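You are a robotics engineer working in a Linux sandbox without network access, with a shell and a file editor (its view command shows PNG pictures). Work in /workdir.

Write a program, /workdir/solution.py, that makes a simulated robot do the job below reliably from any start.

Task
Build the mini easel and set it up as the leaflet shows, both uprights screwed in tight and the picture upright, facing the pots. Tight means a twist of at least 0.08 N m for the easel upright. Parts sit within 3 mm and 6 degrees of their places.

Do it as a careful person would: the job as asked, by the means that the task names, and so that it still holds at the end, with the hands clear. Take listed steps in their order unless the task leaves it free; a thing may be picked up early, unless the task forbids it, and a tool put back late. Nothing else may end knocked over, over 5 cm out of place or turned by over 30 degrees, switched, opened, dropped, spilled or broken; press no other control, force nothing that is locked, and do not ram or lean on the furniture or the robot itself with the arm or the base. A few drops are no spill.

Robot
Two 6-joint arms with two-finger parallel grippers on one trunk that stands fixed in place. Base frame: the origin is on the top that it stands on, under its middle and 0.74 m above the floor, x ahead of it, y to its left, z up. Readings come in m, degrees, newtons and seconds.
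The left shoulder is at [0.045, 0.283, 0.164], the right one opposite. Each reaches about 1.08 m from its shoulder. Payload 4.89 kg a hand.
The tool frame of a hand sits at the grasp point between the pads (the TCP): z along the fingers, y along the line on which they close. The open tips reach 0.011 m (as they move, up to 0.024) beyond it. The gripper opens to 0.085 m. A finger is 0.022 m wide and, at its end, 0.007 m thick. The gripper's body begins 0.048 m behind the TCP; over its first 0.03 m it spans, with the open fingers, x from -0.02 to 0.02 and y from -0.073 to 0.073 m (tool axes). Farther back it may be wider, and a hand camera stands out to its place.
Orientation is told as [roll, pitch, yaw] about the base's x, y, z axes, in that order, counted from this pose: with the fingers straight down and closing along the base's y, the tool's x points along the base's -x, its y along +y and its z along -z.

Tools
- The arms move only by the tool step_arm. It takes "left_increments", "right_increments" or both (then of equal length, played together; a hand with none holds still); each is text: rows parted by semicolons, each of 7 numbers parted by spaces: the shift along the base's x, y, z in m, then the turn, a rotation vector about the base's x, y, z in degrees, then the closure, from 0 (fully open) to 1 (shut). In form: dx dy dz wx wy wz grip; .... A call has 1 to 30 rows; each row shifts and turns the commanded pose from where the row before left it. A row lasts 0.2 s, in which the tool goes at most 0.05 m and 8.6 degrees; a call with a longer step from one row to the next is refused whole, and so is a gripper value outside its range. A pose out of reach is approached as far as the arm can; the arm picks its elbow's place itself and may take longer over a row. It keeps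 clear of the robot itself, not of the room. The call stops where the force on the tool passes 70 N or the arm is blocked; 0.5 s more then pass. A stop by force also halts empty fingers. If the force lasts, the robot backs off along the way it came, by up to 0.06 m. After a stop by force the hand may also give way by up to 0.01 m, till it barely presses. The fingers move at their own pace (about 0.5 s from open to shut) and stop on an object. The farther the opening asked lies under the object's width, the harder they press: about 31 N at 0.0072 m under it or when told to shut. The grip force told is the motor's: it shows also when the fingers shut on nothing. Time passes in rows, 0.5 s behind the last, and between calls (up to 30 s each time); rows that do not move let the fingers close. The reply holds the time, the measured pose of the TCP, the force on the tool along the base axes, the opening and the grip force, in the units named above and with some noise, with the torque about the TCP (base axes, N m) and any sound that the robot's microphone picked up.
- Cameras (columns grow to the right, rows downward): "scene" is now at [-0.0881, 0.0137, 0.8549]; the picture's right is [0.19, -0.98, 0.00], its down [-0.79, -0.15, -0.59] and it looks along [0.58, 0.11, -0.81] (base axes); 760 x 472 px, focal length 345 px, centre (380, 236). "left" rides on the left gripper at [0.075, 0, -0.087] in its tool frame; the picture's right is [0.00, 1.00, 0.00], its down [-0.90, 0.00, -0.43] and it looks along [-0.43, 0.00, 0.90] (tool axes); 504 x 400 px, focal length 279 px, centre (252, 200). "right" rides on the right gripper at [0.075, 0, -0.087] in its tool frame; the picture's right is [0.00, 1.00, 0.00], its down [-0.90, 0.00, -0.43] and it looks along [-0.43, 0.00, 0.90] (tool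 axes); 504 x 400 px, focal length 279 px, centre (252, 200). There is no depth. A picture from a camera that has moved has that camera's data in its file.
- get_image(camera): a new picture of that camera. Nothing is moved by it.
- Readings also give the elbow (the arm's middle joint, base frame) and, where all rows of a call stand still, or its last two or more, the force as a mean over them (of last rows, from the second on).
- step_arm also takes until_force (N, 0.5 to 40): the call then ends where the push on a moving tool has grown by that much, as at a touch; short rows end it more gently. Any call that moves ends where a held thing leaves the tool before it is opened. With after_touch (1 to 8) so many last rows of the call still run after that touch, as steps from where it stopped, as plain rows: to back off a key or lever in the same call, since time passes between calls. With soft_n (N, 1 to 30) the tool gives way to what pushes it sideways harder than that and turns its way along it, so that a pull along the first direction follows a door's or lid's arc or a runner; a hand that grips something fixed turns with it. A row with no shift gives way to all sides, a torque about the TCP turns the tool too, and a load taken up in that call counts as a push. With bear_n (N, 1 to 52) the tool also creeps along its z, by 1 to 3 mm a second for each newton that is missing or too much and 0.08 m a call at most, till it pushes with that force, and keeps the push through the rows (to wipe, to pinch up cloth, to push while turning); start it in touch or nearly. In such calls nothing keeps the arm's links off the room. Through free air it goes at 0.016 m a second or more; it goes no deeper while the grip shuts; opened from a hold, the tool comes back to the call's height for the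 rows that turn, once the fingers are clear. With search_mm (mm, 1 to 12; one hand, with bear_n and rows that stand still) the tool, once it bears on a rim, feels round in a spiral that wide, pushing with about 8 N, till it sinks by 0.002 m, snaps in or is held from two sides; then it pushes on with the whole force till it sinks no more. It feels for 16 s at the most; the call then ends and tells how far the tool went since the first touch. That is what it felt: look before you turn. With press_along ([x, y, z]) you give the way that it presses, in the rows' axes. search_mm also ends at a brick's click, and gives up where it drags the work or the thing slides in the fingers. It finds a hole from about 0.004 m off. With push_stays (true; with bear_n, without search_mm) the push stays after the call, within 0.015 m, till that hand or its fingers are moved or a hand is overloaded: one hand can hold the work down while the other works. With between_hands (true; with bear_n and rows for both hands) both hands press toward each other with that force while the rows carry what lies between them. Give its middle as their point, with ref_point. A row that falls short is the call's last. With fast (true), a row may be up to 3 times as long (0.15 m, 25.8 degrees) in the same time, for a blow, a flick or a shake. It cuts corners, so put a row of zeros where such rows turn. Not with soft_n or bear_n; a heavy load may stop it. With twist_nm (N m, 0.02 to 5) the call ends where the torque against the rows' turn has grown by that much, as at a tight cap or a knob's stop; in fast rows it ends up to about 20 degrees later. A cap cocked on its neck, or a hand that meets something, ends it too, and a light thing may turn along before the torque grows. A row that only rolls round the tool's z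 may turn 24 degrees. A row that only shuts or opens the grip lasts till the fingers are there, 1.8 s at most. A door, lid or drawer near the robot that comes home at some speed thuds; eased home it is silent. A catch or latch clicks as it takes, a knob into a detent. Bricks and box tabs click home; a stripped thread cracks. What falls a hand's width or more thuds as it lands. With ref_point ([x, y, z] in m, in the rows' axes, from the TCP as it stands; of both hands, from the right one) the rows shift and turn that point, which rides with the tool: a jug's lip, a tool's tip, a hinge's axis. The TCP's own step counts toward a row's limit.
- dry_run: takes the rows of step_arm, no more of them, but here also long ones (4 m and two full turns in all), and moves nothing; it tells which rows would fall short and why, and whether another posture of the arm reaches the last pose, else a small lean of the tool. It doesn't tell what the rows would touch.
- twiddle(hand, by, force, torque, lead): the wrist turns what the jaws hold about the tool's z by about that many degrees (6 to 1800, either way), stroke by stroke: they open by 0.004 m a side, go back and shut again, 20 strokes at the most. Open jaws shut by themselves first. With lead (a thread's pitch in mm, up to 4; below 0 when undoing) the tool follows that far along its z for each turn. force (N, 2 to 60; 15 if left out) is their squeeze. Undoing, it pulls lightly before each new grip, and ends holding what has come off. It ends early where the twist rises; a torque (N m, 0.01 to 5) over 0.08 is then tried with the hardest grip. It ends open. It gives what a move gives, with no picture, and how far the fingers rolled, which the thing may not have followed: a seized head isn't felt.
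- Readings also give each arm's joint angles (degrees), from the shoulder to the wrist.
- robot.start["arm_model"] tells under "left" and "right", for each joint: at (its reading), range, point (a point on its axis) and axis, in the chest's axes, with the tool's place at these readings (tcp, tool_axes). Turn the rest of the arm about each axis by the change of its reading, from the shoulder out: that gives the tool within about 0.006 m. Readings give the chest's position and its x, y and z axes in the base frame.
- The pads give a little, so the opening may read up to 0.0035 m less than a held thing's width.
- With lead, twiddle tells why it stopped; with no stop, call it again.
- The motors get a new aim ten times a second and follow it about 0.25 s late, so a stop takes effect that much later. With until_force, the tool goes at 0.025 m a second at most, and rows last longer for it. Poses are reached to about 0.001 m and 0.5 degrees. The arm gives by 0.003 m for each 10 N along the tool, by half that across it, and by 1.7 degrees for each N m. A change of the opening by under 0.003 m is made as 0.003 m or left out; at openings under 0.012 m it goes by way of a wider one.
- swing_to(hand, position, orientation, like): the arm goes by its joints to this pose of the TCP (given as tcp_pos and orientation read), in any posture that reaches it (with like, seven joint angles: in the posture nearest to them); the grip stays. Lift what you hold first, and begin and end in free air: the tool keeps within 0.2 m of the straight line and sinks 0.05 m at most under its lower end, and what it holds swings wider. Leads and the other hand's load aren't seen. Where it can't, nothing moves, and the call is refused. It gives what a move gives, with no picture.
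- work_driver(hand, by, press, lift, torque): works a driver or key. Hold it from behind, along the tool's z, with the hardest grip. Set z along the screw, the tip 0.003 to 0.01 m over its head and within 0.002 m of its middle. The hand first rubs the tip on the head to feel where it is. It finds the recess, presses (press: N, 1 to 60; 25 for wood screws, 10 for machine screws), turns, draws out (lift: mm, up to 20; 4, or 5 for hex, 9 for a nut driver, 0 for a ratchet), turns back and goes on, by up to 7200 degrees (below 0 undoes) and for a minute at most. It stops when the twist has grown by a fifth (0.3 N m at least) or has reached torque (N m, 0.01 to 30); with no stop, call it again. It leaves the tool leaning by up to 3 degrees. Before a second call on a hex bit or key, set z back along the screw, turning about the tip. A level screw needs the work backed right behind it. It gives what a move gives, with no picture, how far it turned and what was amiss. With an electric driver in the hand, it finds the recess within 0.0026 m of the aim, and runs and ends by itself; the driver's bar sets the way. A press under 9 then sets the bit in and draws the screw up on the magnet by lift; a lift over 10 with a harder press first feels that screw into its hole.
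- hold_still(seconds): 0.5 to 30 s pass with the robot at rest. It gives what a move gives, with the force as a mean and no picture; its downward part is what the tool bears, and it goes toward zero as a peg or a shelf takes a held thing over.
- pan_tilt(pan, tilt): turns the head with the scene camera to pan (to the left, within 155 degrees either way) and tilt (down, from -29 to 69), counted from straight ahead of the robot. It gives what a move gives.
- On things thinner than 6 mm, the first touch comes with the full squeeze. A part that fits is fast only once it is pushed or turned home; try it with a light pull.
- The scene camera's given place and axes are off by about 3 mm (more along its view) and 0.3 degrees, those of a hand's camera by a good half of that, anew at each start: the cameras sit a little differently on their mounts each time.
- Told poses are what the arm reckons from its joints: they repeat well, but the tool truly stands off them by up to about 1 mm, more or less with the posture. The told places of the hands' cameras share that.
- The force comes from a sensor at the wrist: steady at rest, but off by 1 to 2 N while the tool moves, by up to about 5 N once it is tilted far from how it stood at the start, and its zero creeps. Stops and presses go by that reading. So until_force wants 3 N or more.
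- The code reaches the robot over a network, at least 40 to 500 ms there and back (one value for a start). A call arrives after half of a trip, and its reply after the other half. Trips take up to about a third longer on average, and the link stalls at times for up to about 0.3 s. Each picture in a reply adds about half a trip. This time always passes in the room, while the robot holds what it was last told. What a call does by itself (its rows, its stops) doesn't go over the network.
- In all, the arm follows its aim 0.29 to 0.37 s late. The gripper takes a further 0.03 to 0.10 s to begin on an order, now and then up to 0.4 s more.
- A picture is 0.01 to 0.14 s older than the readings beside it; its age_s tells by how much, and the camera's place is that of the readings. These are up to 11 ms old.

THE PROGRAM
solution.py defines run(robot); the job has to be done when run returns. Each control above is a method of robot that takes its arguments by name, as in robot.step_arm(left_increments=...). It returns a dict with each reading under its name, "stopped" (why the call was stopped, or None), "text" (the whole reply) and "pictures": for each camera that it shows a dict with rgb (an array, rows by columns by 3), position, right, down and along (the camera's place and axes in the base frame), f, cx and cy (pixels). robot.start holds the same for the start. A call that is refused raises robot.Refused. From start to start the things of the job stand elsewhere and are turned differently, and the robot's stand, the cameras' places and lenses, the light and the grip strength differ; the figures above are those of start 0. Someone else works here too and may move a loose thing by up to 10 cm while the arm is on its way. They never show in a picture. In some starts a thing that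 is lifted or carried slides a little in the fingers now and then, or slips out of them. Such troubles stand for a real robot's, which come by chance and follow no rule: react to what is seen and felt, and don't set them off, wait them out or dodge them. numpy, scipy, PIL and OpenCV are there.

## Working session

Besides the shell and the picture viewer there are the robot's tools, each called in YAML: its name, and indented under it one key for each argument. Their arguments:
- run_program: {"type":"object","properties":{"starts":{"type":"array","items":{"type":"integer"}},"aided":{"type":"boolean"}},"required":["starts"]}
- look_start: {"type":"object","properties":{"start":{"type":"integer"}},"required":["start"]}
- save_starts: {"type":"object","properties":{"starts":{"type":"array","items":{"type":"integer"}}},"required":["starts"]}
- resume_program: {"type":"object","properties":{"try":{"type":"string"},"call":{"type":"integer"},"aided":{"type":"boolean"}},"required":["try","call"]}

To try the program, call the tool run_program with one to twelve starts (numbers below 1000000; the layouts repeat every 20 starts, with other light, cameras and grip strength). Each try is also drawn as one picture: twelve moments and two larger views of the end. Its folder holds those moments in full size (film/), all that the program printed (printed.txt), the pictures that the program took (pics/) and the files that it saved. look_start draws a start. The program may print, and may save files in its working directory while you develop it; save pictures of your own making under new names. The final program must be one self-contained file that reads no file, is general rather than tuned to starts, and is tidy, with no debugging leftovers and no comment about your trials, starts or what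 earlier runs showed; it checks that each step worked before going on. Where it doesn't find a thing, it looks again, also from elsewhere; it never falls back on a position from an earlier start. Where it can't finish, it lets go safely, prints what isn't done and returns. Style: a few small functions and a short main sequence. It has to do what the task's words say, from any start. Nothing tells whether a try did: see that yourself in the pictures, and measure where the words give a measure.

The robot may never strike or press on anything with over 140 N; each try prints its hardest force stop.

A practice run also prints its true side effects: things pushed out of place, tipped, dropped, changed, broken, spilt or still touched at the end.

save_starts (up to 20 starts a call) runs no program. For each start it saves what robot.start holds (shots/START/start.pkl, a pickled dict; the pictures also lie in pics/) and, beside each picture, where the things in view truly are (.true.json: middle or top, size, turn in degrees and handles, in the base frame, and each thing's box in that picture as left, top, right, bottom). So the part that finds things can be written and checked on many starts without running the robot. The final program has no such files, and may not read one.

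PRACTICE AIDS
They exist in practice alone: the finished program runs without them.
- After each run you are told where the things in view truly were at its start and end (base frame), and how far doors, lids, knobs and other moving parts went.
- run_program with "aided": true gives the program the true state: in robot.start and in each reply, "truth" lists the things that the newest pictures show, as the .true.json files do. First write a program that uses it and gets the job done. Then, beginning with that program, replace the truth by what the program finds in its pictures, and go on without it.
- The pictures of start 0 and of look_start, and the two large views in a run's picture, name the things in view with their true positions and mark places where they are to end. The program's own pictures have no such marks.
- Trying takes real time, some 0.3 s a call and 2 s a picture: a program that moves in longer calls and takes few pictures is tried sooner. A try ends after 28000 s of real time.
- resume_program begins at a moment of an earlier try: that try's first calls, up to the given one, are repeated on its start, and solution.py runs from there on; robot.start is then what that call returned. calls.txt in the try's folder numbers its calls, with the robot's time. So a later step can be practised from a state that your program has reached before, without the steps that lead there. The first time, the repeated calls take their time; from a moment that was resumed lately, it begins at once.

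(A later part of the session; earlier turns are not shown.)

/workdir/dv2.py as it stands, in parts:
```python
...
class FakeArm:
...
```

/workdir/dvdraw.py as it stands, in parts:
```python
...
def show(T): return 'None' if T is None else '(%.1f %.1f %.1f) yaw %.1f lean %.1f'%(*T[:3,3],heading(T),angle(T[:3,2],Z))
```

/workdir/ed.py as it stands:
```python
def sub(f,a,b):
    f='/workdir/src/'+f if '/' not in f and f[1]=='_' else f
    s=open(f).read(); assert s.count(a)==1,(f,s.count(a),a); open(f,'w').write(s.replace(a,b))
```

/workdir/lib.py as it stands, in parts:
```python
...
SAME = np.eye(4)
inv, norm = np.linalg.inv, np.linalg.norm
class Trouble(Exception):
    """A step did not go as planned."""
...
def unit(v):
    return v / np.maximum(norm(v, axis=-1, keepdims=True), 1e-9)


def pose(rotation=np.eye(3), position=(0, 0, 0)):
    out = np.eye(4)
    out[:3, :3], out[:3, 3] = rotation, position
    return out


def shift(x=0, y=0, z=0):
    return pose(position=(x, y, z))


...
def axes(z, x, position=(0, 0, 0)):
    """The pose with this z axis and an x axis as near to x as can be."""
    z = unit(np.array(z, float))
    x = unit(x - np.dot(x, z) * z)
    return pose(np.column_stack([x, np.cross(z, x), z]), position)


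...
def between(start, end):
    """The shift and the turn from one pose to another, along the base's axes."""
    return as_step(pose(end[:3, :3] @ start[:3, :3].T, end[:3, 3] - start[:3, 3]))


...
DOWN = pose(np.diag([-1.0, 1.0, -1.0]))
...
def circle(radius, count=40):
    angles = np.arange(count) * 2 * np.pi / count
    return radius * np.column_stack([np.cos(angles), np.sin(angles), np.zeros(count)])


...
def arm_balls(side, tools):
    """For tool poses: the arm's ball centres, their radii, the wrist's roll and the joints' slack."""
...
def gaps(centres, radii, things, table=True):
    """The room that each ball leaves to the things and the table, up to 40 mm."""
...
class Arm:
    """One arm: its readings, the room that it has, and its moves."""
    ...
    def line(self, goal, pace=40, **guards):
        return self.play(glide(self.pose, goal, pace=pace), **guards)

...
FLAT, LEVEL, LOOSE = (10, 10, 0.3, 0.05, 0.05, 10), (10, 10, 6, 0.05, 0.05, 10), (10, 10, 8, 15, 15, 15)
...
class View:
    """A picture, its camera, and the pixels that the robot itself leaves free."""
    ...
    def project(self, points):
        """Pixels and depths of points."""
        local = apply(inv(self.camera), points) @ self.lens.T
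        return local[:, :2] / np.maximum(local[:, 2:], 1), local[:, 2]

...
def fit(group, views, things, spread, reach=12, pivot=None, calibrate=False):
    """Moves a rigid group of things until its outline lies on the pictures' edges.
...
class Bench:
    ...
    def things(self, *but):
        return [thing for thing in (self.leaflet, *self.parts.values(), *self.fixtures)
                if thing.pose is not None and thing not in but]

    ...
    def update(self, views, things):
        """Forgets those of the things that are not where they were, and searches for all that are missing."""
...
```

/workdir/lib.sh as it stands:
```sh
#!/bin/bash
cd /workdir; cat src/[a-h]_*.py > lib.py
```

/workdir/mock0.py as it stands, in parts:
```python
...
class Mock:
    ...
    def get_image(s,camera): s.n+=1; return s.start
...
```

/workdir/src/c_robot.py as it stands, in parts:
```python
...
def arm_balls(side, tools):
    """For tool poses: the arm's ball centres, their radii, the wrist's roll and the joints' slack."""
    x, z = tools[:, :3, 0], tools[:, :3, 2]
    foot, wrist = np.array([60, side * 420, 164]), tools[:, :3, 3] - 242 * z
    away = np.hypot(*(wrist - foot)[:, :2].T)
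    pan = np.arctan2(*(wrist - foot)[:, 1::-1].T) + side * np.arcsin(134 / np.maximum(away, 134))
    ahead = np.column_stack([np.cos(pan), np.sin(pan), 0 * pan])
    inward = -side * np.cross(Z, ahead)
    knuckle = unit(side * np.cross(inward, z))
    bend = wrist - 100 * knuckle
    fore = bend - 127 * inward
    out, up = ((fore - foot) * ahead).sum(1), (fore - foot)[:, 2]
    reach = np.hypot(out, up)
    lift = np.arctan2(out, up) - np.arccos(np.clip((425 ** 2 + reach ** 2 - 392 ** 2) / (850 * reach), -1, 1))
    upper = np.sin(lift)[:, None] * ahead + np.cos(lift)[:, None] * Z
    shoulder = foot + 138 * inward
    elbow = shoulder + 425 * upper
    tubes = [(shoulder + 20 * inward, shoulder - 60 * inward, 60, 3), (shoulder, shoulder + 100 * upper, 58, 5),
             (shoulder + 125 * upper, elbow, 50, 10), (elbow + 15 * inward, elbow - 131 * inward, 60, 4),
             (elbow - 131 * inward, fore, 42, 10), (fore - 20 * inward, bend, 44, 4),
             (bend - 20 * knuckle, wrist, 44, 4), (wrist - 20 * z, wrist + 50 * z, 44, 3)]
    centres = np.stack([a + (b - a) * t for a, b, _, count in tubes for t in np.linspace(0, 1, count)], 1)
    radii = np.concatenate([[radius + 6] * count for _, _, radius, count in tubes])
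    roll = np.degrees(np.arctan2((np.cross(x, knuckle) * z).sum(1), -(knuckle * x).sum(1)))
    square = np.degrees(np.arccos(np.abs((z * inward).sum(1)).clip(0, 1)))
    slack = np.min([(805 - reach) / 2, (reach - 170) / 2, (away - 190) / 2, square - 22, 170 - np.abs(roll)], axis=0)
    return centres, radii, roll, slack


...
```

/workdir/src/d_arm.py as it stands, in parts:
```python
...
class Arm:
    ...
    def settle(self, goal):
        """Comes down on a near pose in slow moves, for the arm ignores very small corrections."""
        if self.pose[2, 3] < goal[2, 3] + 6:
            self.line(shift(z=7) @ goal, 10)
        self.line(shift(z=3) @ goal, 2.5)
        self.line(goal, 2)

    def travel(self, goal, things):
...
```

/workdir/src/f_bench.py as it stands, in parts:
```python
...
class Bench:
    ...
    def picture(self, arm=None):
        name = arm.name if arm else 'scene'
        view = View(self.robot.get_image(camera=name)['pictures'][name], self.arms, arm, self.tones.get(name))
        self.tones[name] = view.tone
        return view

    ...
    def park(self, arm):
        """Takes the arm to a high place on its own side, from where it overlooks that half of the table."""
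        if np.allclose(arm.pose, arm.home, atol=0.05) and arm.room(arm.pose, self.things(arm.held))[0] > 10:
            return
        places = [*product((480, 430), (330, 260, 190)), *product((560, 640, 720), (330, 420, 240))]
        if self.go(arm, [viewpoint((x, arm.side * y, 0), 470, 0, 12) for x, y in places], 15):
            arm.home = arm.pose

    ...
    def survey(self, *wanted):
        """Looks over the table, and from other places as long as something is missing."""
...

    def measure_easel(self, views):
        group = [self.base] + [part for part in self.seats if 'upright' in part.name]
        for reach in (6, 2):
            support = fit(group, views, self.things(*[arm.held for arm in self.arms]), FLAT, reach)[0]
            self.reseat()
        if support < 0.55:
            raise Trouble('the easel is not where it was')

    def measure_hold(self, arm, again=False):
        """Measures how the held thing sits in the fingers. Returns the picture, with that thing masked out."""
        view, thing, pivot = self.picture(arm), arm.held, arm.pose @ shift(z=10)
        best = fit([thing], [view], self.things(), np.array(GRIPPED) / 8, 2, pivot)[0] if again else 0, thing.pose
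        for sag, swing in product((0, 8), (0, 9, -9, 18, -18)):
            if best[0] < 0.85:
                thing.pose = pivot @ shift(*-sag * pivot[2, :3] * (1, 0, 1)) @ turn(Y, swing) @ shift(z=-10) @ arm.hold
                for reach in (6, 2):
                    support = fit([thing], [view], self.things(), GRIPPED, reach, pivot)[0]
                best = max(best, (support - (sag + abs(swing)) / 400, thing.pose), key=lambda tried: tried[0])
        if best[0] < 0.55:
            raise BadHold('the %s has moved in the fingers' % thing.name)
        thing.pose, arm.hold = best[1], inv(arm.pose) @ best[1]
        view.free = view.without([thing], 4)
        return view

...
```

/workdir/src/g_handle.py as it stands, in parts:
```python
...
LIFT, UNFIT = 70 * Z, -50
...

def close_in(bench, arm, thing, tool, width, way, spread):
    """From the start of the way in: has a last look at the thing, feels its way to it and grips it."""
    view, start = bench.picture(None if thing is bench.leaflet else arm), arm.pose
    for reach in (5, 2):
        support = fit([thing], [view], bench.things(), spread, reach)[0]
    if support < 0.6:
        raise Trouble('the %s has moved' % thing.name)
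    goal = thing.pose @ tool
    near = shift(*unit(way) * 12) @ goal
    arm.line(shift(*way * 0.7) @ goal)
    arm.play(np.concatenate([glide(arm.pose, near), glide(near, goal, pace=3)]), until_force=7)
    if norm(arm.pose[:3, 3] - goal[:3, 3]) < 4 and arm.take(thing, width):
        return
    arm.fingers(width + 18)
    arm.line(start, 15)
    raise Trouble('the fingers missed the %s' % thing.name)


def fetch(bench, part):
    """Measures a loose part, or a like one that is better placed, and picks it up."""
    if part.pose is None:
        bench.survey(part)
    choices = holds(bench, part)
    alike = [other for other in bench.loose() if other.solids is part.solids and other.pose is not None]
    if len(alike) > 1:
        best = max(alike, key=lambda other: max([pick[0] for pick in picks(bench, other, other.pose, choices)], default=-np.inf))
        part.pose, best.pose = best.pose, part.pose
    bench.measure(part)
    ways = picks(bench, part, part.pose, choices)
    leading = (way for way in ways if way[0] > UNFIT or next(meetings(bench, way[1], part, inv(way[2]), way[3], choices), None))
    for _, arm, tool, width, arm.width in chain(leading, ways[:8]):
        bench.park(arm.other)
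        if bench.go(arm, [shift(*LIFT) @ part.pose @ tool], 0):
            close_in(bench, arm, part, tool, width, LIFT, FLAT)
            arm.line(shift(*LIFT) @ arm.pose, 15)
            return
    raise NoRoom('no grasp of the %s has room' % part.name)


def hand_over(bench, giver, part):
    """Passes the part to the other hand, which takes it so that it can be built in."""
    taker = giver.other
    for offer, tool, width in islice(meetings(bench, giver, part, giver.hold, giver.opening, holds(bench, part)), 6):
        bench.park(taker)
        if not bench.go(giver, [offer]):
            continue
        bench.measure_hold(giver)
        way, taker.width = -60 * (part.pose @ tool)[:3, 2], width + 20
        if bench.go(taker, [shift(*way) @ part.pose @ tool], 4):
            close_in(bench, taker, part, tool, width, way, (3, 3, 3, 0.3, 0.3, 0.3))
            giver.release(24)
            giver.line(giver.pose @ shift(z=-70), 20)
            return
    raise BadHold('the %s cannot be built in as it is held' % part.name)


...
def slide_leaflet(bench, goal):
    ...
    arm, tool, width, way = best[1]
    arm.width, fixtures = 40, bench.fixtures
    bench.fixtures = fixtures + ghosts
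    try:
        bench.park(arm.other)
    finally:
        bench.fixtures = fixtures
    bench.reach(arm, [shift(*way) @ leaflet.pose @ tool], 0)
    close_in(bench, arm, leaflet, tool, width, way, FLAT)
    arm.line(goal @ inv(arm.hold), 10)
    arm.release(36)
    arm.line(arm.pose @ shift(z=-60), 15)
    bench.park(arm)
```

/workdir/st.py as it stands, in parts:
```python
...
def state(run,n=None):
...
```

```bash
cd /workdir && cat tm.py ov.py lg.sh; ls runs | tail -12; grep -n "canvas" runs/021_start25/log.txt | tail -30 | cut -c1-220
```

```text
"""replays Bench.measure on logged close views: tm.py run.start ... [name]"""
from st import *
import time
names=[a for a in sys.argv[1:] if a[0].isalpha()]
for run in [a for a in sys.argv[1:] if a[0].isdigit()]:
    r=rundir(run); ev,views=pickle.load(open(r+'/events.pkl','rb')); done=set()
    for i,e in enumerate(ev):
        if e['who']=='refined' and not any('scene' in k for k in e['views']) and e['name']!='base' and e['n'] not in done and (not names or any(n in e['name'] for n in names)):
            done.add(e['n']); b=state(run,e['n'])[0]; p=b.parts[e['name']]
            for k,t in b.parts.items(): t.pose=views[e['views'][-1]]['poses'].get(k)
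            V=[view_of(r,k,views,e['mounts']) for k in e['views']]; b.look=lambda *a:V; R=S.refine; log=[]
            def rf(thing,v,t,s,reach):
                o=R(thing,v,t,s,reach)
                if reach==2: log.append((o[1],o[0],angle(thing.pose[:3,2],Z)))
                return o
            S.refine=rf; t0=time.time()
            try: b.measure(p); res=show(p.pose)
            except Trouble as x: res=str(x)
            S.refine=R
            print(run,e['n'],p.name,res,'| was %.2f |'%e['r'][0],' '.join('%.2f/%.2f@%.0f'%l for l in log),'%.1fs'%(time.time()-t0),flush=True)
"""ov.py run:n[:name] ...  overlays of the last fit made at call n"""
import sys
from dv2 import *
def world(poses):
    P=make_parts(); P['leaflet']=make_leaflet()
    for k,t in P.items(): t.pose=poses.get(k)
    return P
def rundir(r): return r if '/' in r else glob.glob('runs/%03d_start%s'%(int(r.split('.')[0]),r.split('.')[1]))[0]
def view_of(r,key,views,mounts,cover=False):
    d=views[key]; arms=[FakeArm('left'),FakeArm('right')]
    for a,t,o,m in zip(arms,d['tools'],d['openings'],mounts): a.pose,a.opening,a.mount=t,o,m
    arm={'left':arms[0],'right':arms[1]}.get(key.split('_')[1])
    files=[f for f in sorted(glob.glob(r+'/pics/*.png'),key=lambda f:int(f.split('/')[-1].split('_')[0])) if not f.split('/')[-1].startswith('000_')]
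    files=files[len(files)-len(views):]; f=files[list(views).index(key)]; assert f.endswith(key.split('_')[1]+'.png'),(f,key)
    v=View(pic(f),arms,arm,d['tone']); v.key=r.split('start')[1]+' '+key; v.info=d; return v
def crop(view,things,th,size=300):
    px=view.project(apply(th.pose,th.corners))[0].clip(0,view.free.shape[::-1]); c=(px.min(0)+px.max(0))/2; h=(px.max(0)-px.min(0)).max()/2+25
    sc=max(1,min(8,round(size/h)))
    im=draw(view,things,sc,True,True,[th]); im=np.pad(im,((1500,1500),(1500,1500),(0,0))); x,y=(c*sc+1500).astype(int); k=int(h*sc)
    im=cv2.resize(im[y-k:y+k,x-k:x+k],(2*size,2*size),interpolation=cv2.INTER_AREA); cv2.putText(im,view.key+' '+th.name,(5,18),0,0.6,(0,255,255),1); return im
if __name__=='__main__':
    L=[]; zoom='-z' in sys.argv; every='-a' in sys.argv
    for a in [a for a in sys.argv[1:] if a[0]!='-']:
        r,n,*name=a.split(':'); r=rundir(r); ev,views=pickle.load(open(r+'/events.pkl','rb'))
        es=[e for e in ev if e['n']==int(n) and (not name or name[0] in e['name'])]
        e=es[-1] if es else dict(views=[k for k in views if int(k.split('_')[0])==int(n)],name=None,mounts=[SAME,SAME])
        P=world(e['poses'] if es else views[e['views'][0]]['poses'])
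        for k in e['views'][-3:]:
            v=view_of(r,k,views,e['mounts']); T=list(P.values())
            L.append(crop(v,T,P[e['name']],250) if zoom else draw(v,T,1.5 if 'scene' not in k else 1,True,True,None if every or not es else [P[e['name']]]))
    grid(L,min(len(L),3 if zoom else 2))
#!/bin/bash
# lg.sh run start [from [to]]
f=$(printf "/workdir/runs/%03d_start%s/log.txt" $1 $2)
awk -v a=${3:-0} -v b=${4:-99999} '($1+0>=a && $1+0<=b) || !($1 ~ /^[0-9]+$/)' $f | grep -v -e ' spot ' -e 'fit update' -e ' pic ' | sed -e 's/  */ /g' -e 's/\[ /[/g' | cut -c1-${W:-200}
020_start29
020_start30
020_start33
020_start38
021_start21
021_start22
021_start23
021_start25
021_start26
021_start27
021_start28
021_start34
484:245  819.4   fit measure_hold canvas ['245_left'] 0.58 0.67 (470.5 -60.5 260.4) y90.1 l8.1 moved [-0.  -1.2 -1.8 -1.  -0.   0.1] err [ 3.6  7.3 11.8] 
485:245  819.4   fit measure_hold canvas ['245_left'] 0.62 0.67 (470.6 -60.7 259.9) y90.1 l7.7 moved [ 0.1 -0.2 -0.6 -0.4  0.   0. ] err [ 3.7  7.6 11.3] 
486:245  819.4   fit measure_hold canvas ['245_left'] 0.61 0.67 (470.8 -89.9 265.3) y89.8 l6.1 moved [ 0.4  5.7  0.   2.9 -0.  -0.2] err [ 4.  -6.  16.9] 
487:245  819.4   fit measure_hold canvas ['245_left'] 0.71 0.67 (471.3 -96.7 264.5) y89.6 l9.7 moved [ 0.5 -6.8 -0.8 -3.6 -0.  -0.2] err [ 4.5 -8.8 15.6] 
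488:245  819.4   fit measure_hold canvas ['245_left'] 0.45 0.67 (470.3 -47.5 261.8) y90.2 l14.7 moved [-0.3 -6.3 -3.2 -3.4 -0.1  0.3] err [ 3.4 13.  11.7] 
489:245  819.4   fit measure_hold canvas ['245_left'] 0.47 0.67 (470.5 -50.4 260.9) y90.4 l12.7 moved [ 0.2 -3.  -0.9 -2.  -0.   0.2] err [ 3.6 12.3 11.3] 
490:245  819.4   fit measure_hold canvas ['245_left'] 0.51 0.67 (471.0 -111.4 271.0) y89.8 l18.2 moved [ 0.7  1.6  0.  -0.2 -0.1 -0.2] err [  4.3 -14.1  19.8] 
491:245  819.4   fit measure_hold canvas ['245_left'] 0.64 0.67 (471.3 -109.3 270.4) y89.7 l16.9 moved [ 0.3  2.1 -0.6  1.3 -0.  -0.1] err [  4.6 -13.4  19.6] 
499:250  830.0   fit measure_hold canvas ['250_left'] 0.29 0.67 (467.2 -77.1 265.3) y89.6 l0.7 moved [ 0.  0. -0.  0.  0. -0.] err [-0.1 -1.5 -6.7] 
500:250  830.0   fit measure_hold canvas ['250_left'] 0.60 0.67 (467.8 -80.0 264.5) y89.6 l1.8 moved [ 0.6 -2.9 -0.8 -2.1  0.   0. ] err [ 0.6 -2.1 -7.5] 
501:250  830.0   fit measure_hold canvas ['250_left'] 0.64 0.67 (468.0 -82.0 265.7) y89.7 l2.7 moved [ 0.2 -2.   1.2 -0.9  0.   0.1] err [ 0.8 -3.  -6.4] 
502:250  830.0   fit measure_hold canvas ['250_left'] 0.72 0.67 (468.2 -63.9 265.6) y89.0 l6.5 moved [ 0.8 -6.1  0.1 -3.   0.1 -0.4] err [ 0.9  4.8 -6.8] 
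503:250  830.0   fit measure_hold canvas ['250_left'] 0.78 0.67 (468.3 -64.0 266.9) y88.9 l5.5 moved [ 0.1 -0.2  1.2 -1.   0.  -0.1] err [ 1.   5.7 -5.4] 
504:250  830.0   fit measure_hold canvas ['250_left'] 0.59 0.67 (467.4 -94.3 268.4) y89.8 l8.7 moved [ 0.3  1.9  0.3 -0.   0.   0.1] err [ 0.2 -8.6 -4.4] 
505:250  830.0   fit measure_hold canvas ['250_left'] 0.67 0.67 (467.7 -91.1 267.3) y89.9 l7.0 moved [ 0.3  3.2 -1.1  1.6  0.   0.1] err [ 0.5 -7.2 -5.2] 
506:250  830.0   fit measure_hold canvas ['250_left'] 0.38 0.67 (467.7 -39.8 268.8) y89.3 l17.6 moved [ 0.1 -1.1  0.  -0.8  0.  -0. ] err [ 0.2 16.6 -6.3] 
507:250  830.0   fit measure_hold canvas ['250_left'] 0.39 0.67 (467.7 -40.0 268.9) y89.3 l17.3 moved [ 0.  -0.2  0.1 -0.3  0.   0. ] err [ 0.2 16.7 -6.1] 
508:250  830.0   fit measure_hold canvas ['250_left'] 0.62 0.67 (467.1 -106.6 273.0) y89.9 l15.3 moved [ 0.1  8.1 -0.9  2.3  0.   0.1] err [ -0.1 -13.5  -1.3] 
509:250  830.0   fit measure_hold canvas ['250_left'] 0.61 0.67 (467.2 -105.1 272.8) y90.0 l14.5 moved [ 0.1  1.6 -0.2  0.9  0.   0.1] err [  0.  -12.9  -1.3] 
510:250  830.0   fit measure_hold canvas ['250_left'] 0.54 0.67 (467.2 -78.1 257.3) y89.5 l1.1 moved [ 0.1 -1.   0.  -1.3  0.  -0. ] err [ -0.   -1.1 -14.7] 
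511:250  830.0   fit measure_hold canvas ['250_left'] 0.54 0.67 (467.2 -78.2 257.3) y89.5 l1.1 moved [ 0.  -0.1 -0.1 -0.1  0.   0. ] err [ -0.   -1.2 -14.8] 
512:250  830.0   fit measure_hold canvas ['250_left'] 0.42 0.67 (467.6 -63.2 255.7) y89.3 l6.3 moved [ 0.3 -5.4 -1.8 -3.1  0.  -0.1] err [  0.3   5.7 -16.7] 
513:250  830.0   fit measure_hold canvas ['250_left'] 0.43 0.67 (467.6 -63.2 255.6) y89.3 l5.8 moved [-0.  -0.  -0.1 -0.5  0.  -0.1] err [  0.3   6.2 -16.7] 
514:250  830.0   fit measure_hold canvas ['250_left'] 0.58 0.67 (467.1 -87.6 258.7) y89.8 l5.4 moved [ 0.1  8.7 -1.4  3.2 -0.   0.2] err [ -0.1  -5.5 -13.6] 
515:250  830.0   fit measure_hold canvas ['250_left'] 0.58 0.67 (467.2 -86.0 258.5) y89.9 l4.7 moved [ 0.1  1.5 -0.2  0.7 -0.   0. ] err [ -0.   -4.8 -13.7] 
516:250  830.0   fit measure_hold canvas ['250_left'] 0.43 0.67 (468.2 -40.1 260.5) y89.1 l17.5 moved [ 0.6 -1.4 -0.3 -0.9  0.1 -0.2] err [  0.7  16.4 -14.5] 
517:250  830.0   fit measure_hold canvas ['250_left'] 0.62 0.67 (468.6 -41.4 259.1) y89.0 l16.3 moved [ 0.4 -1.3 -1.4 -1.2  0.  -0.1] err [  1.   16.3 -15.5] 
518:250  830.0   fit measure_hold canvas ['250_left'] 0.45 0.67 (466.8 -105.4 265.2) y90.0 l14.7 moved [-0.1  9.4 -0.7  2.9  0.   0.2] err [ -0.4 -12.9  -8.9] 
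519:250  830.0   fit measure_hold canvas ['250_left'] 0.54 0.67 (466.9 -103.2 265.3) y90.2 l13.5 moved [0.1 2.2 0.1 1.2 0.  0.2] err [ -0.3 -12.1  -8.5] 
531:259  856.2   fit confirm canvas ['259_left'] 0.82 0.67 (470.7 -77.5 72.2) y90.2 l0.1 moved [ 0.5 -0.  -0.2  0.   0.2  0.4] err [0.8 6.4 0.2] 
```

```bash
cd /workdir && cat st.py mk2.sh ed.py; grep -n "STOP\|TROUBLE" runs/021_start34/log.txt | head -12 | cut -c1-260
```

```text
"""a Bench in the state of a logged event"""
from ov import *
import mock
def state(run,n=None):
    r=rundir(run); ev,views=pickle.load(open(r+'/events.pkl','rb'))
    e=[e for e in ev if n is None or e['n']<=n][-1]
    b=Bench(mock.Mock(int(run.split('.')[1])%20)); P=e['poses']
    for k,t in b.parts.items(): t.pose=P.get(k)
    b.leaflet.pose=P['leaflet']; b.edge=P['post'][1,3]; b.fixtures=make_room()
    for f in b.fixtures: f.pose=P['post']
    for t,k in zip(make_boards().values(),[k for k in P if 'board' in k]): t.pose=P[k]; b.fixtures.append(t)
    for a in b.arms: a.pose=a.home=viewpoint((480,a.side*330,0),470,0,12)
    return b,r,views,e
def why(bench,arm,part,tool,way,opening):
    steps=np.array([shift(*way*s) for s in np.linspace(0,1,int(norm(way)/30)+2)]); tools=steps@tool
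    r={t.name:arm.room(tools,[t],opening,beside=shift(0,-arm.side*900,600)@DOWN,snug=True).min() for t in bench.things(part)}
    r['none']=arm.room(tools,[],opening,beside=arm.other.home,snug=True).min()-0.01
    k=sorted(r,key=r.get)[:2]; return ' '.join('%s %.0f'%(a,r[a]) for a in k)
def explain(bench,part):
    print(part.name,show(part.pose))
    for arm in bench.arms:
        for tool,width in part.grasps:
            pk=part.pose@part.twins@tool
            rp=[arm.room(np.array([shift(*LIFT*s) for s in np.linspace(0,1,4)])@t,bench.things(part),width+10,beside=arm.other.home,snug=True).min() for t in pk]
            print(arm.name,'tilt %.0f'%angle(tool[:3,2],-Z),'| pick',why(bench,arm,part,pk[np.argmax(rp)],LIFT,width+10))
#!/bin/bash
# mock on the given layouts (default all), two at a time
cd /workdir; ./lib.sh; L=${@:-$(seq 0 19)}; rm -f view/m_*.txt
echo $L | tr ' ' '\n' | OMP_NUM_THREADS=1 OPENBLAS_NUM_THREADS=1 xargs -P2 -I{} sh -c 'python3 mock.py $MOCK {} > view/m_{}.txt 2>&1'
for n in $L; do uniq -c view/m_$n.txt | sed 's/^ *1 //' | cut -c1-220; done
def sub(f,a,b):
    f='/workdir/src/'+f if '/' not in f and f[1]=='_' else f
    s=open(f).read(); assert s.count(a)==1,(f,s.count(a),a); open(f,'w').write(s.replace(a,b))
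139: 59  149.9 step l line<touch<screw_in 9 {'until_force': 4} [484.    7.1 249.3] [-0.2  0.  92.8] F [ 0.3  1.  -0.6] op 16.0 STOP stopped in row 6 (left hand): the force on the tool changed 
145: 65  160.5 step l line<touch<screw_in 10 {'until_force': 4} [495.1   8.1 247.5] [-0.3 -0.1 92.8] F [ 1.5  0.2 -0.1] op 16.0 STOP stopped in row 8 (left hand): the force on the tool changed 
149: 69  259.1 twid l screw_in<build 1 {'by': 1080, 'lead': 1.25, 'torque': 0.12} [498.7   9.1 242. ] [ -0.4  -0.4 -27.1] F [ 0.   0.4 -0.8] op 24.3 fingers rolled: 106.0 | strokes: 3 | stopped: the twist at the wrist rose to the torque asked for | STOP the tw
208:103  336.5 step l line<touch<screw_in 9 {'until_force': 4} [ 494.  -100.9  249. ] [-0.3 -0.1 78.1] F [ 0.2  0.9 -0.2] op 16.0 STOP stopped in row 6 (left hand): the force on the tool changed 
214:109  347.3 step l line<touch<screw_in 10 {'until_force': 4} [ 504.1 -100.3  247.2] [-0.3 -0.1 78.1] F [1.3 0.  0.1] op 16.0 STOP stopped in row 8 (left hand): the force on the tool changed 
218:113  446.4 twid l screw_in<build 1 {'by': 1080, 'lead': 1.25, 'torque': 0.12} [ 505.1 -100.1  243.7] [  0.5  -0.1 -45.3] F [ 0.3 -0.3  0.1] op 24.3 fingers rolled: 106.0 | strokes: 3 | stopped: the twist at the wrist rose to the torque asked for | STOP the
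264:141  532.1 step r line<lower<build_in 8 {'until_force': 8} [497.2  23.9  71.5] [-1.6 53.7 91.9] F [ 0.4 -0.1 -0.7] op 40.3 the right forearm leant on something, up to 63 N | hardest press of base, trunk or arm so far: 63 N | STOP stopped in row 8 (right ha
276:148  555.3 step r line<lower<build_in 9 {'until_force': 8} [496.7  23.7  71.6] [-0.8 53.  93.1] F [ 2.4 -0.3  0. ] op 40.3 the right forearm leant on something, up to 68 N | hardest press of base, trunk or arm so far: 68 N | STOP stopped in row 7 (right ha
286:155  578.3 step r line<lower<build_in 9 {'until_force': 8} [497.7  23.7  71.2] [-0.4 53.  93.4] F [-1.5  0.1 -0.9] op 40.3 the right forearm leant on something, up to 74 N | hardest press of base, trunk or arm so far: 73 N | STOP stopped in row 8 (right ha
296:162  601.3 step r line<lower<build_in 9 {'until_force': 8} [496.4  25.4  71. ] [-0.8 53.1 92.9] F [ 0.9 -0.3 -0.3] op 40.3 the right forearm leant on something, up to 73 N | hardest press of base, trunk or arm so far: 73 N | STOP stopped in row 8 (right ha
306:169  624.2 step r line<lower<build_in 10 {'until_force': 8} [495.1  27.4  71.9] [-0.5 52.9 94.2] F [ 1.3 -1.6 -0.9] op 40.3 the right forearm leant on something, up to 72 N | hardest press of base, trunk or arm so far: 73 N | STOP stopped in row 8 (right h
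316:176  647.4 step r line<lower<build_in 10 {'until_force': 8} [492.7  28.6  72.2] [-1.2 52.8 94.4] F [-1.1 -1.7 -1.3] op 40.3 the right forearm leant on something, up to 83 N | hardest press of base, trunk or arm so far: 82 N | stops so far: 1 | STOP stopped
```

```bash
cd /workdir && grep -n "STOP" runs/021_start34/log.txt | sed -n '7,8p' | cut -c200-420; cat > t20.py <<'E'
from st import *
b,r,views,e=state('21.34',140)
a=b.arms[1]
def P(p,o): return pose(Rotation.from_euler('xyz',o,degrees=True).as_matrix(),p)@DOWN
for p,o in (([497.2,23.9,71.5],[-1.6,53.7,91.9]),([497.2,23.9,49.5],[-1.6,53.7,91.9])):
    T=P(p,o); c,rad,roll,sl=arm_balls(-1,T[None])
    for t in b.things():
        if 'upright' in t.name or t.name=='leaflet':
            g=gaps(c[0],rad,[t],table=False); print(t.name,show(t.pose),g.argmin(),g.min().round(1),c[0][g.argmin()])
    print(c[0][[22,31,32,35,36,39]])
print(b.arms[1].robot.start['arm_model']['right'] if 'arm_model' in b.arms[1].robot.start else '')
E
python3 t20.py; W=170 ./lg.sh 21 34 128 141
```

```text
, trunk or arm so far: 63 N | STOP stopped in row 8 (right hand): the force on the tool changed
, trunk or arm so far: 68 N | STOP stopped in row 7 (right hand): the force on the tool changed
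leaflet (199.5 -1.3 1.4) yaw 89.8 lean 0.1 11 21.5 [  78.01 -201.21  310.55]
upright 1 (497.6 11.4 26.0) yaw -86.6 lean 0.0 30 11.7 [497.56  48.78 300.  ]
upright 2 (504.1 -98.4 26.0) yaw -86.6 lean 0.0 0 40.0 [ -54.32 -310.93  164.  ]
[[ 277.55 -181.83  440.81]
 [ 525.06   77.6   282.4 ]
 [ 539.53   63.8   282.4 ]
 [ 433.17  165.27  282.4 ]
 [ 423.01  154.62  295.94]
 [ 483.98  218.53  214.71]]
leaflet (199.5 -1.3 1.4) yaw 89.8 lean 0.1 11 17.2 [  80.41 -198.69  306.38]
upright 1 (497.6 11.4 26.0) yaw -86.6 lean 0.0 30 -4.5 [498.06  49.31 279.57]
upright 2 (504.1 -98.4 26.0) yaw -86.6 lean 0.0 0 40.0 [ -54.32 -310.93  164.  ]
[[ 282.09 -177.07  432.95]
 [ 525.06   77.6   260.4 ]
 [ 539.53   63.8   260.4 ]
 [ 433.17  165.27  260.4 ]
 [ 423.01  154.62  273.94]
 [ 483.98  218.53  192.71]]
{'at': [13.14, 3.64, 0.0, 86.42, 90.0, 89.96, 13.14], 'range': [[-170.0, 170.0], [-95.0, 112.0], [0.0, 0.0], [2.0, 164.0], [-66.0, 273.0], [-170.0, 170.0], [-175.0, 175.0]], 'point': [[0.06, -0.42, 0.0], [0.0286, -0.2856, 0.0], [0.0286, -0.2856, 0.0], [0.0847, -0.407, 0.4242], [0.4664, -0.3179, 0.4238], [0.4375, -0.1942, 0.4238], [0.5348, -0.1715, 0.3237]], 'axis': [[0.0, 0.0, 1.0], [-0.2274, 0.9738, 0.0], [0.0, 0.0, 0.0], [-0.2274, 0.9738, 0.0], [0.2274, -0.9738, 0.0], [-0.9738, -0.2274, 0.0009], [-0.001, 0.0004, -1.0]], 'slides': [False, False, False, False, False, False, False], 'tcp': [0.5347, -0.1714, 0.1817], 'tool_axes': [[-1.0, 0.0, 0.001], [0.0, 1.0, 0.0004], [-0.001, 0.0004, -1.0]]}
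128 494.9 fit close_in collar 1 ['128_right'] 0.92 0.96 (530.2 -509.6 0.1) y-1.2 l0.0 moved [-0.1 0.6 -0. -0. 0. -0.1] err [0.2 1.4 0.1] 
128 494.9 fit close_in collar 1 ['128_right'] 0.92 0.96 (530.2 -509.6 0.1) y-1.5 l0.0 moved [-0. 0. -0. -0. 0. -0.2] err [0.2 1.4 0.1] 
129 496.9 step r line<close_in<fetch 3 [539.9 -515.4 80.5] [-0.1 54.9 -31.5] F [-1.8 -1. -2.3] op 62.1 
130 500.6 step r close_in<fetch<build 9 {'until_force': 7} [539.9 -515.7 30.9] [-0.1 54.8 -31.5] F [-2.2 -0.5 -2.7] op 62.4 
131 502.5 step r fingers<take<close_in<fetch 1 [540.1 -515.8 31.1] [-0.4 55.2 -31.8] F [-1.8 -1.2 -1.3] op 43.2 
132 505.4 step r line<fetch<build 7 [540.1 -515.6 100.7] [-0.2 55.1 -31.5] F [-2.6 -0.6 -3.2] op 41.6 
133 510.3 step r aims<build_in 19 [497.5 -149.9 328.4] [0.2 55.4 93.2] F [1.2 1.4 0.1] op 41.6 
134 510.3 fit measure_hold collar 1 ['134_right'] 0.77 0.95 (498.0 -162.5 293.1) y123.1 l1.8 moved [0.2 -0.8 -4.3 -1.6 -0.1 0. ] err [0.1 1.9 2.1] 
134 510.3 fit measure_hold collar 1 ['134_right'] 0.98 0.97 (498.0 -163.0 290.9) y123.1 l1.6 moved [0. -0.5 -2.2 0.2 0. 0. ] err [0.1 1.4 -0.1] 
134 510.3 fit measure_easel base ['134_right'] 1.00 0.94 (455.9 -46.4 -0.0) y-86.8 l0.0 moved [0.5 2.5 0. -0. 0. 0. ] err [-1.1 1.6 -0. ] 
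134 510.3 fit measure_easel base ['134_right'] 1.00 0.94 (455.7 -46.3 -0.0) y-86.7 l0.0 moved [-0.2 0.1 0. -0. 0. 0.2] err [-1.3 1.7 -0. ] 
135 513.4 step r aims<build_in 7 [495.7 23.3 301.2] [-0.6 54. 92.9] F [0.9 2. 0.1] op 41.6 
136 513.4 fit measure_hold collar 1 ['136_right'] 0.99 0.97 (496.6 10.8 263.5) y123.4 l0.3 moved [0. -0.4 0.1 -0.1 -0. -0. ] err [-0.4 0.9 -0.5] 
136 513.4 fit measure_easel base ['134_right', '136_right'] 0.99 0.96 (455.9 -46.1 -0.0) y-86.6 l0.0 moved [0.2 0.2 -0. 0. 0. 0.1] err [-1.1 1.9 -0. ] 
136 513.4 fit measure_easel base ['134_right', '136_right'] 1.00 0.96 (455.9 -46.2 -0.0) y-86.6 l0.0 moved [0. -0.1 -0. 0. 0. -0. ] err [-1.1 1.8 -0. ] 
137 516.2 step r line<settle<build_in 5 [497. 23.7 295.4] [-0.8 53.4 92.8] F [0.9 1.9 0.9] op 41.6 
138 517.9 step r line<settle<build_in 4 [497. 23.6 291.7] [-0.7 53.9 92.9] F [0.5 2.1 0.4] op 40.6 
139 520.5 step r line<lower<build_in 8 {'until_force': 8} [497.2 23.3 276. ] [0. 53.4 93.4] F [1. 2.1 0.9] op 40.6 
140 529.6 step r line<lower<build_in 13 {'until_force': 8} [497.4 23.4 71.9] [0. 53.9 93.4] F [1.2 1.8 0.8] op 40.3 
141 532.1 step r line<lower<build_in 8 {'until_force': 8} [497.2 23.9 71.5] [-1.6 53.7 91.9] F [0.4 -0.1 -0.7] op 40.3 the right forearm leant on something, up to 63 N | 
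```

```bash
cd /workdir && ls runs/021_start34 runs/021_start34/film; sed -n '139,142p' runs/021_start34/calls.txt | cut -c1-300; grep -n "pic scene" runs/021_start34/log.txt | head
```

```text
runs/021_start34:
calls.txt
events.pkl
film
film.png
log.txt
pics
printed.txt
solution.py

runs/021_start34/film:
00_0s.png
01_34s.png
02_105s.png
03_169s.png
04_424s.png
05_656s.png
06_1021s.png
07_1247s.png
08_1519s.png
09_1785s.png
10_2198s.png
11_2346s.png
139 520.5 s step_arm
140 529.6 s step_arm
141 532.1 s step_arm
142 536.6 s step_arm
1:  1    0.0 pic scene
12:  6    7.2 pic scene
56:  7    7.2 pic scene
59:  9   23.7 pic scene
420:246  821.1 pic scene
599:358 1121.0 pic scene
777:471 1433.6 pic scene
973:592 1783.9 pic scene
1418:797 2320.9 pic scene
1422:800 2327.9 pic scene
```

```bash
cd /workdir && cp solution.py old/sol021.py && ./lib.sh && cat lib.py > solution.py && cat >> solution.py <<'E'

def run(robot):
    s = robot.start
    print({k: v for k, v in s.items() if k not in ('pictures', 'arm_model', 'truth', 'text')})
    robot.get_image(camera='scene')
    r = robot.get_image(camera='left'); s['pictures'] = dict(r['pictures']); s['pictures'].update(robot.get_image(camera='right')['pictures'])
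    a = Arm(robot, 'left')
    for eye in ([800, 120, 300], [760, -120, 290]):
        z = unit(np.array([497, 20, 260.]) - eye)
        cam = axes(z, np.cross(z, Z), eye)
        goal = cam @ inv(a.eye)
        o = Rotation.from_matrix((goal @ inv(DOWN))[:3, :3]).as_euler('xyz', degrees=True)
        try:
            if eye[1] > 0:
                a.line(shift(780, 330, 500) @ DOWN)
                a.line(shift(0, 200, 150) @ goal)
            print(a.line(goal))
        except Trouble as e:
            print(e)
        robot.get_image(camera='left')
E
```

```text
(no output)
```

resume_program:
  try: "021_start34"
  call: 141

```text
start 34: the program ran to its end; ended at 541 s after 9 calls; force stops 0; side effects: te upright0 is still touched; te collar0 is still touched; picture: runs/022_start34/film.png
truly, at the start (base frame, m): easel base middle [0.453, -0.049, 0.013], turned -87.0 degrees; spacer collar middle [0.53, -0.511, 0.012], turned -86.0 degrees; spacer collar middle [0.64, -0.141, 0.012], turned 104.0 degrees; canvas ledge middle [0.515, -0.327, 0.035], turned -180.0 degrees; posy study canvas middle [0.389, 0.213, 0.074], turned 95.0 degrees; canvas clamp middle [0.599, -0.001, 0.006], turned 71.0 degrees; arched crest rail middle [0.531, 0.224, 0.037], turned -175.0 degrees; rinsing beaker middle [0.469, 0.301, 0.037], turned 95.0 degrees; paint tub middle [0.653, 0.404, 0.023], turned 4.0 degrees; easel upright middle [0.516, -0.441, 0.025], turned 90.0 degrees; easel upright middle [0.516, -0.393, 0.025], turned 90.0 degrees; canvas rest board middle [0.496, 0.223, 0.013], turned 95.0 degrees; upright rest board middle [0.515, -0.34, 0.013], turned 90.0 degrees; mini easel leaflet middle [0.199, -0.043, 0.133], turned 88.0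 degrees
truly, at the end (base frame, m): easel base middle [0.456, -0.048, 0.013], turned -86.0 degrees; spacer collar middle [0.497, 0.011, 0.049], turned 26.0 degrees; spacer collar middle [0.64, -0.141, 0.012], turned 104.0 degrees; canvas ledge middle [0.515, -0.326, 0.035], turned 180.0 degrees; posy study canvas middle [0.389, 0.213, 0.074], turned 95.0 degrees; canvas clamp middle [0.599, -0.001, 0.006], turned 71.0 degrees; arched crest rail middle [0.531, 0.224, 0.037], turned -175.0 degrees; rinsing beaker middle [0.469, 0.301, 0.037], turned 95.0 degrees; paint tub middle [0.653, 0.404, 0.023], turned 4.0 degrees; easel upright middle [0.497, 0.01, 0.134], turned 124.0 degrees; easel upright middle [0.504, -0.1, 0.134], turned 111.0 degrees; canvas rest board middle [0.496, 0.223, 0.013], turned 95.0 degrees; mini easel leaflet middle [0.197, 0.0, 0.133], turned 90.0 degrees; upright rest board middle [0.515, -0.339, 0.013], turned 90.0 degrees
{'stopped': "stopped in row 8 (right hand): the force on the tool changed by as much as was asked; the commanded pose now lies on the row's line, as far along as the tool got", 'time': 532.1, 'left_tcp_pos': [0.5411, 0.3303, 0.3783], 'left_orientation': [-0.2, 12.0, -0.2], 'left_wrist_force': [0.0, -0.7, -0.4], 'left_moment': [0.09, -0.01, -0.02], 'left_opening': 0.0304, 'left_gripper_force': 0.0, 'left_joint angles': [-4.9, 4.8, 0.0, 78.2, 71.0, 90.8, -5.0], 'left_elbow': [0.096, 0.4159, 0.5881], 'right_tcp_pos': [0.4971, 0.0241, 0.0716], 'right_orientation': [-1.6, 53.7, 91.9], 'right_wrist_force': [0.4, -0.1, -0.7], 'right_moment': [-0.25, 0.16, -0.17], 'right_opening': 0.0403, 'right_gripper_force': 40.3, 'right_joint angles': [46.3, 49.4, 0.0, 64.4, 71.1, 126.4, -31.7], 'right_elbow': [0.2781, -0.1822, 0.441], "right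 joints allow a turn about the tool's z of": [200.0, -140.0], 'the right forearm leant on something, up to 63 N': '', 'chest position': [-0.0002, -0.0001, 0.164], 'chest axes': [[1.0, 0.0, 0.0002], [0.0, 1.0, -0.0001], [-0.0002, 0.0001, 1.0]], 'head pan, tilt': [-5.4, 55.3], 'hardest press of base, trunk or arm so far': '63 N', 'stopped in row 8 (right hand)': "the force on the tool changed by as much as was asked; the commanded pose now lies on the row's line, as far along as the tool got"}
None
None
```

```bash
cd /workdir && ls runs/022_start34/pics; python3 -c "
import cv2,glob,numpy as np
f=sorted(glob.glob('runs/022_start34/pics/*left.png'))[-2:]
cv2.imwrite('view/a.png',np.hstack([cv2.resize(cv2.imread(x),None,fx=1.5,fy=1.5) for x in f]))"
```

```text
176_scene.json
176_scene.png
177_left.json
177_left.png
178_right.json
178_right.png
182_left.json
182_left.png
184_left.json
184_left.png
```

View /workdir/view/a.png

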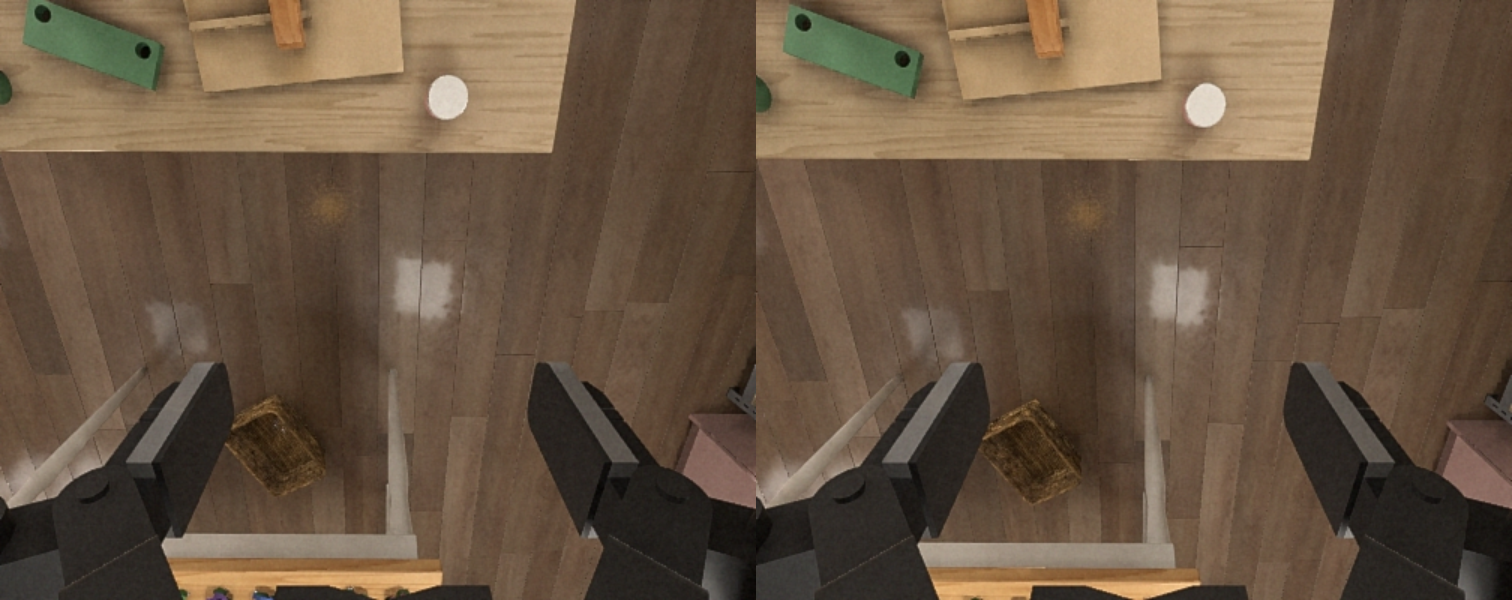

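```bash
cd /workdir && cat > t21.py <<'E'
from st import *
b,r,views,e=state('21.34',140)
def P(p,o): return pose(Rotation.from_euler('xyz',o,degrees=True).as_matrix(),p)@DOWN
T=P([497.1,24.1,71.6],[-1.6,53.7,91.9]); c,rad,roll,sl=arm_balls(-1,T[None])
arms=[FakeArm('left'),FakeArm('right')]
arms[0].pose=P([541,330,378],[0,12,0]); arms[1].pose=T
for a in arms: a.opening=40; a.mount=SAME
v=View(pic('runs/022_start34/pics/176_scene.png'),arms,None)
sc=5; im=cv2.resize(cv2.imread('runs/022_start34/pics/176_scene.png'),None,fx=sc,fy=sc,interpolation=cv2.INTER_CUBIC)
px,d=v.project(c[0])
for p,dd,rr in list(zip(px,d,rad))[20:]: cv2.circle(im,tuple(((p+.5)*sc).astype(int)),int((rr-6)*v.lens[0,0]/dd*sc),(0,0,255),1)
q=v.project([[497,10,245],[497,10,26]])[0]; cv2.line(im,*[tuple(((p+.5)*sc).astype(int)) for p in q],(0,255,0),1)
x,y=((q[0])*sc).astype(int); cv2.imwrite('view/a.png',im[max(y-350,0):y+450,x-500:x+600])
E
python3 t21.py
```

```text
(no output)
```

View /workdir/view/a.png

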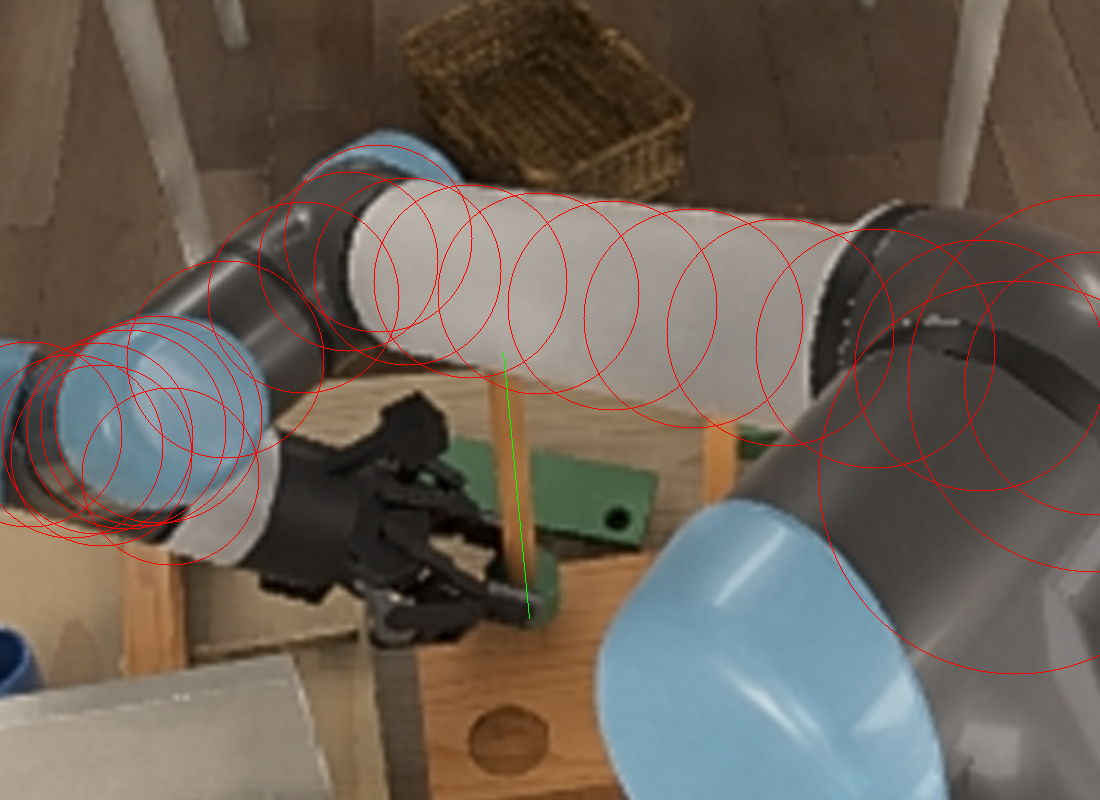

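```bash
cd /workdir && mkdir -p old/v021 && cp src/*.py old/v021/ && python3 - <<'E'
from ed import sub
sub('c_robot.py','(elbow - 131 * inward, fore, 42, 10)','(elbow - 131 * inward, fore, 56, 10)')

# guarded settle
sub('d_arm.py','''        """Comes down on a near pose in slow moves, for the arm ignores very small corrections."""
        if self.pose[2, 3] < goal[2, 3] + 6:
            self.line(shift(z=7) @ goal, 10)
        self.line(shift(z=3) @ goal, 2.5)
        self.line(goal, 2)
''','''        """Comes down on a near pose in slow moves, for the arm ignores very small corrections. Tells whether it got there."""
        if self.pose[2, 3] < goal[2, 3] + 6:
            self.line(shift(z=7) @ goal, 10)
        return not (self.line(shift(z=3) @ goal, 3, until_force=8) or self.line(goal, 2))
''')

# hold
sub('f_bench.py','''        for sag, swing in product((0, 8), (0, 9, -9, 18, -18)):
            if best[0] < 0.85:''','''        for swing, sag in product((0, 9, -9, 18, -18), np.arange(0, thing.radius / 4, 8)):
            if best[0] < 0.92:''')

# last look and closing in
sub('g_handle.py','''def close_in(bench, arm, thing, tool, width, way, spread):
    """From the start of the way in: has a last look at the thing, feels its way to it and grips it."""
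    view, start = bench.picture(None if thing is bench.leaflet else arm), arm.pose
    for reach in (5, 2):
        support = fit([thing], [view], bench.things(), spread, reach)[0]
    if support < 0.6:
        raise Trouble('the %s has moved' % thing.name)
    goal = thing.pose @ tool
''','''def close_in(arm, thing, tool, width, way):
    """From the start of the way in: feels its way to the thing and grips it."""
    start, goal = arm.pose, thing.pose @ tool
''')
sub('g_handle.py','''            close_in(bench, arm, part, tool, width, LIFT, FLAT)
''','''            bench.find_again(part, arm, FLAT)
            close_in(arm, part, tool, width, LIFT)
''')
sub('g_handle.py','''            close_in(bench, taker, part, tool, width, way, (3, 3, 3, 0.3, 0.3, 0.3))
''','''            bench.find_again(part, taker, (3, 3, 3, 0.3, 0.3, 0.3))
            close_in(taker, part, tool, width, way)
''')
sub('g_handle.py','''    close_in(bench, arm, leaflet, tool, width, way, FLAT)
''','''    close_in(arm, leaflet, tool, width, way)
''')
sub('g_handle.py','''    arm.line(arm.pose @ shift(z=-60), 15)
    bench.park(arm)
''','''    arm.line(arm.pose @ shift(z=-60), 15)
    bench.park(arm)
    bench.update([bench.picture()], [leaflet])
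    if leaflet.pose is None or norm(between(leaflet.pose, goal) * (1, 1, 0, 0, 0, 2)) > 25:
        raise Trouble('the leaflet is not where it should be')
''')
sub('g_handle.py','''    for arm in bench.arms:
        bench.park(arm)
    bench.update([bench.picture()], [leaflet])
    stations''','''    bench.survey(leaflet)
    stations''')
sub('f_bench.py','''    def measure_easel(self, views):''','''    def find_again(self, part, arm, spread):
        """A last look at a part, from where the arm is."""
        view = self.picture(arm)
        for reach in (5, 2):
            support = fit([part], [view], self.things(), spread, reach)[0]
        if support < 0.6:
            raise Trouble('the %s has moved' % part.name)

    def measure_easel(self, views):''')
E
grep -n "height + 16" src/*.py
```

```text
src/g_handle.py:137:    bench.reach(arm, [shift(z=height + 16) @ home()], 0)
src/g_handle.py:141:        arm.line(shift(z=height + 16 + home()[2, 3] - arm.pose[2, 3]) @ arm.pose, 15)
```

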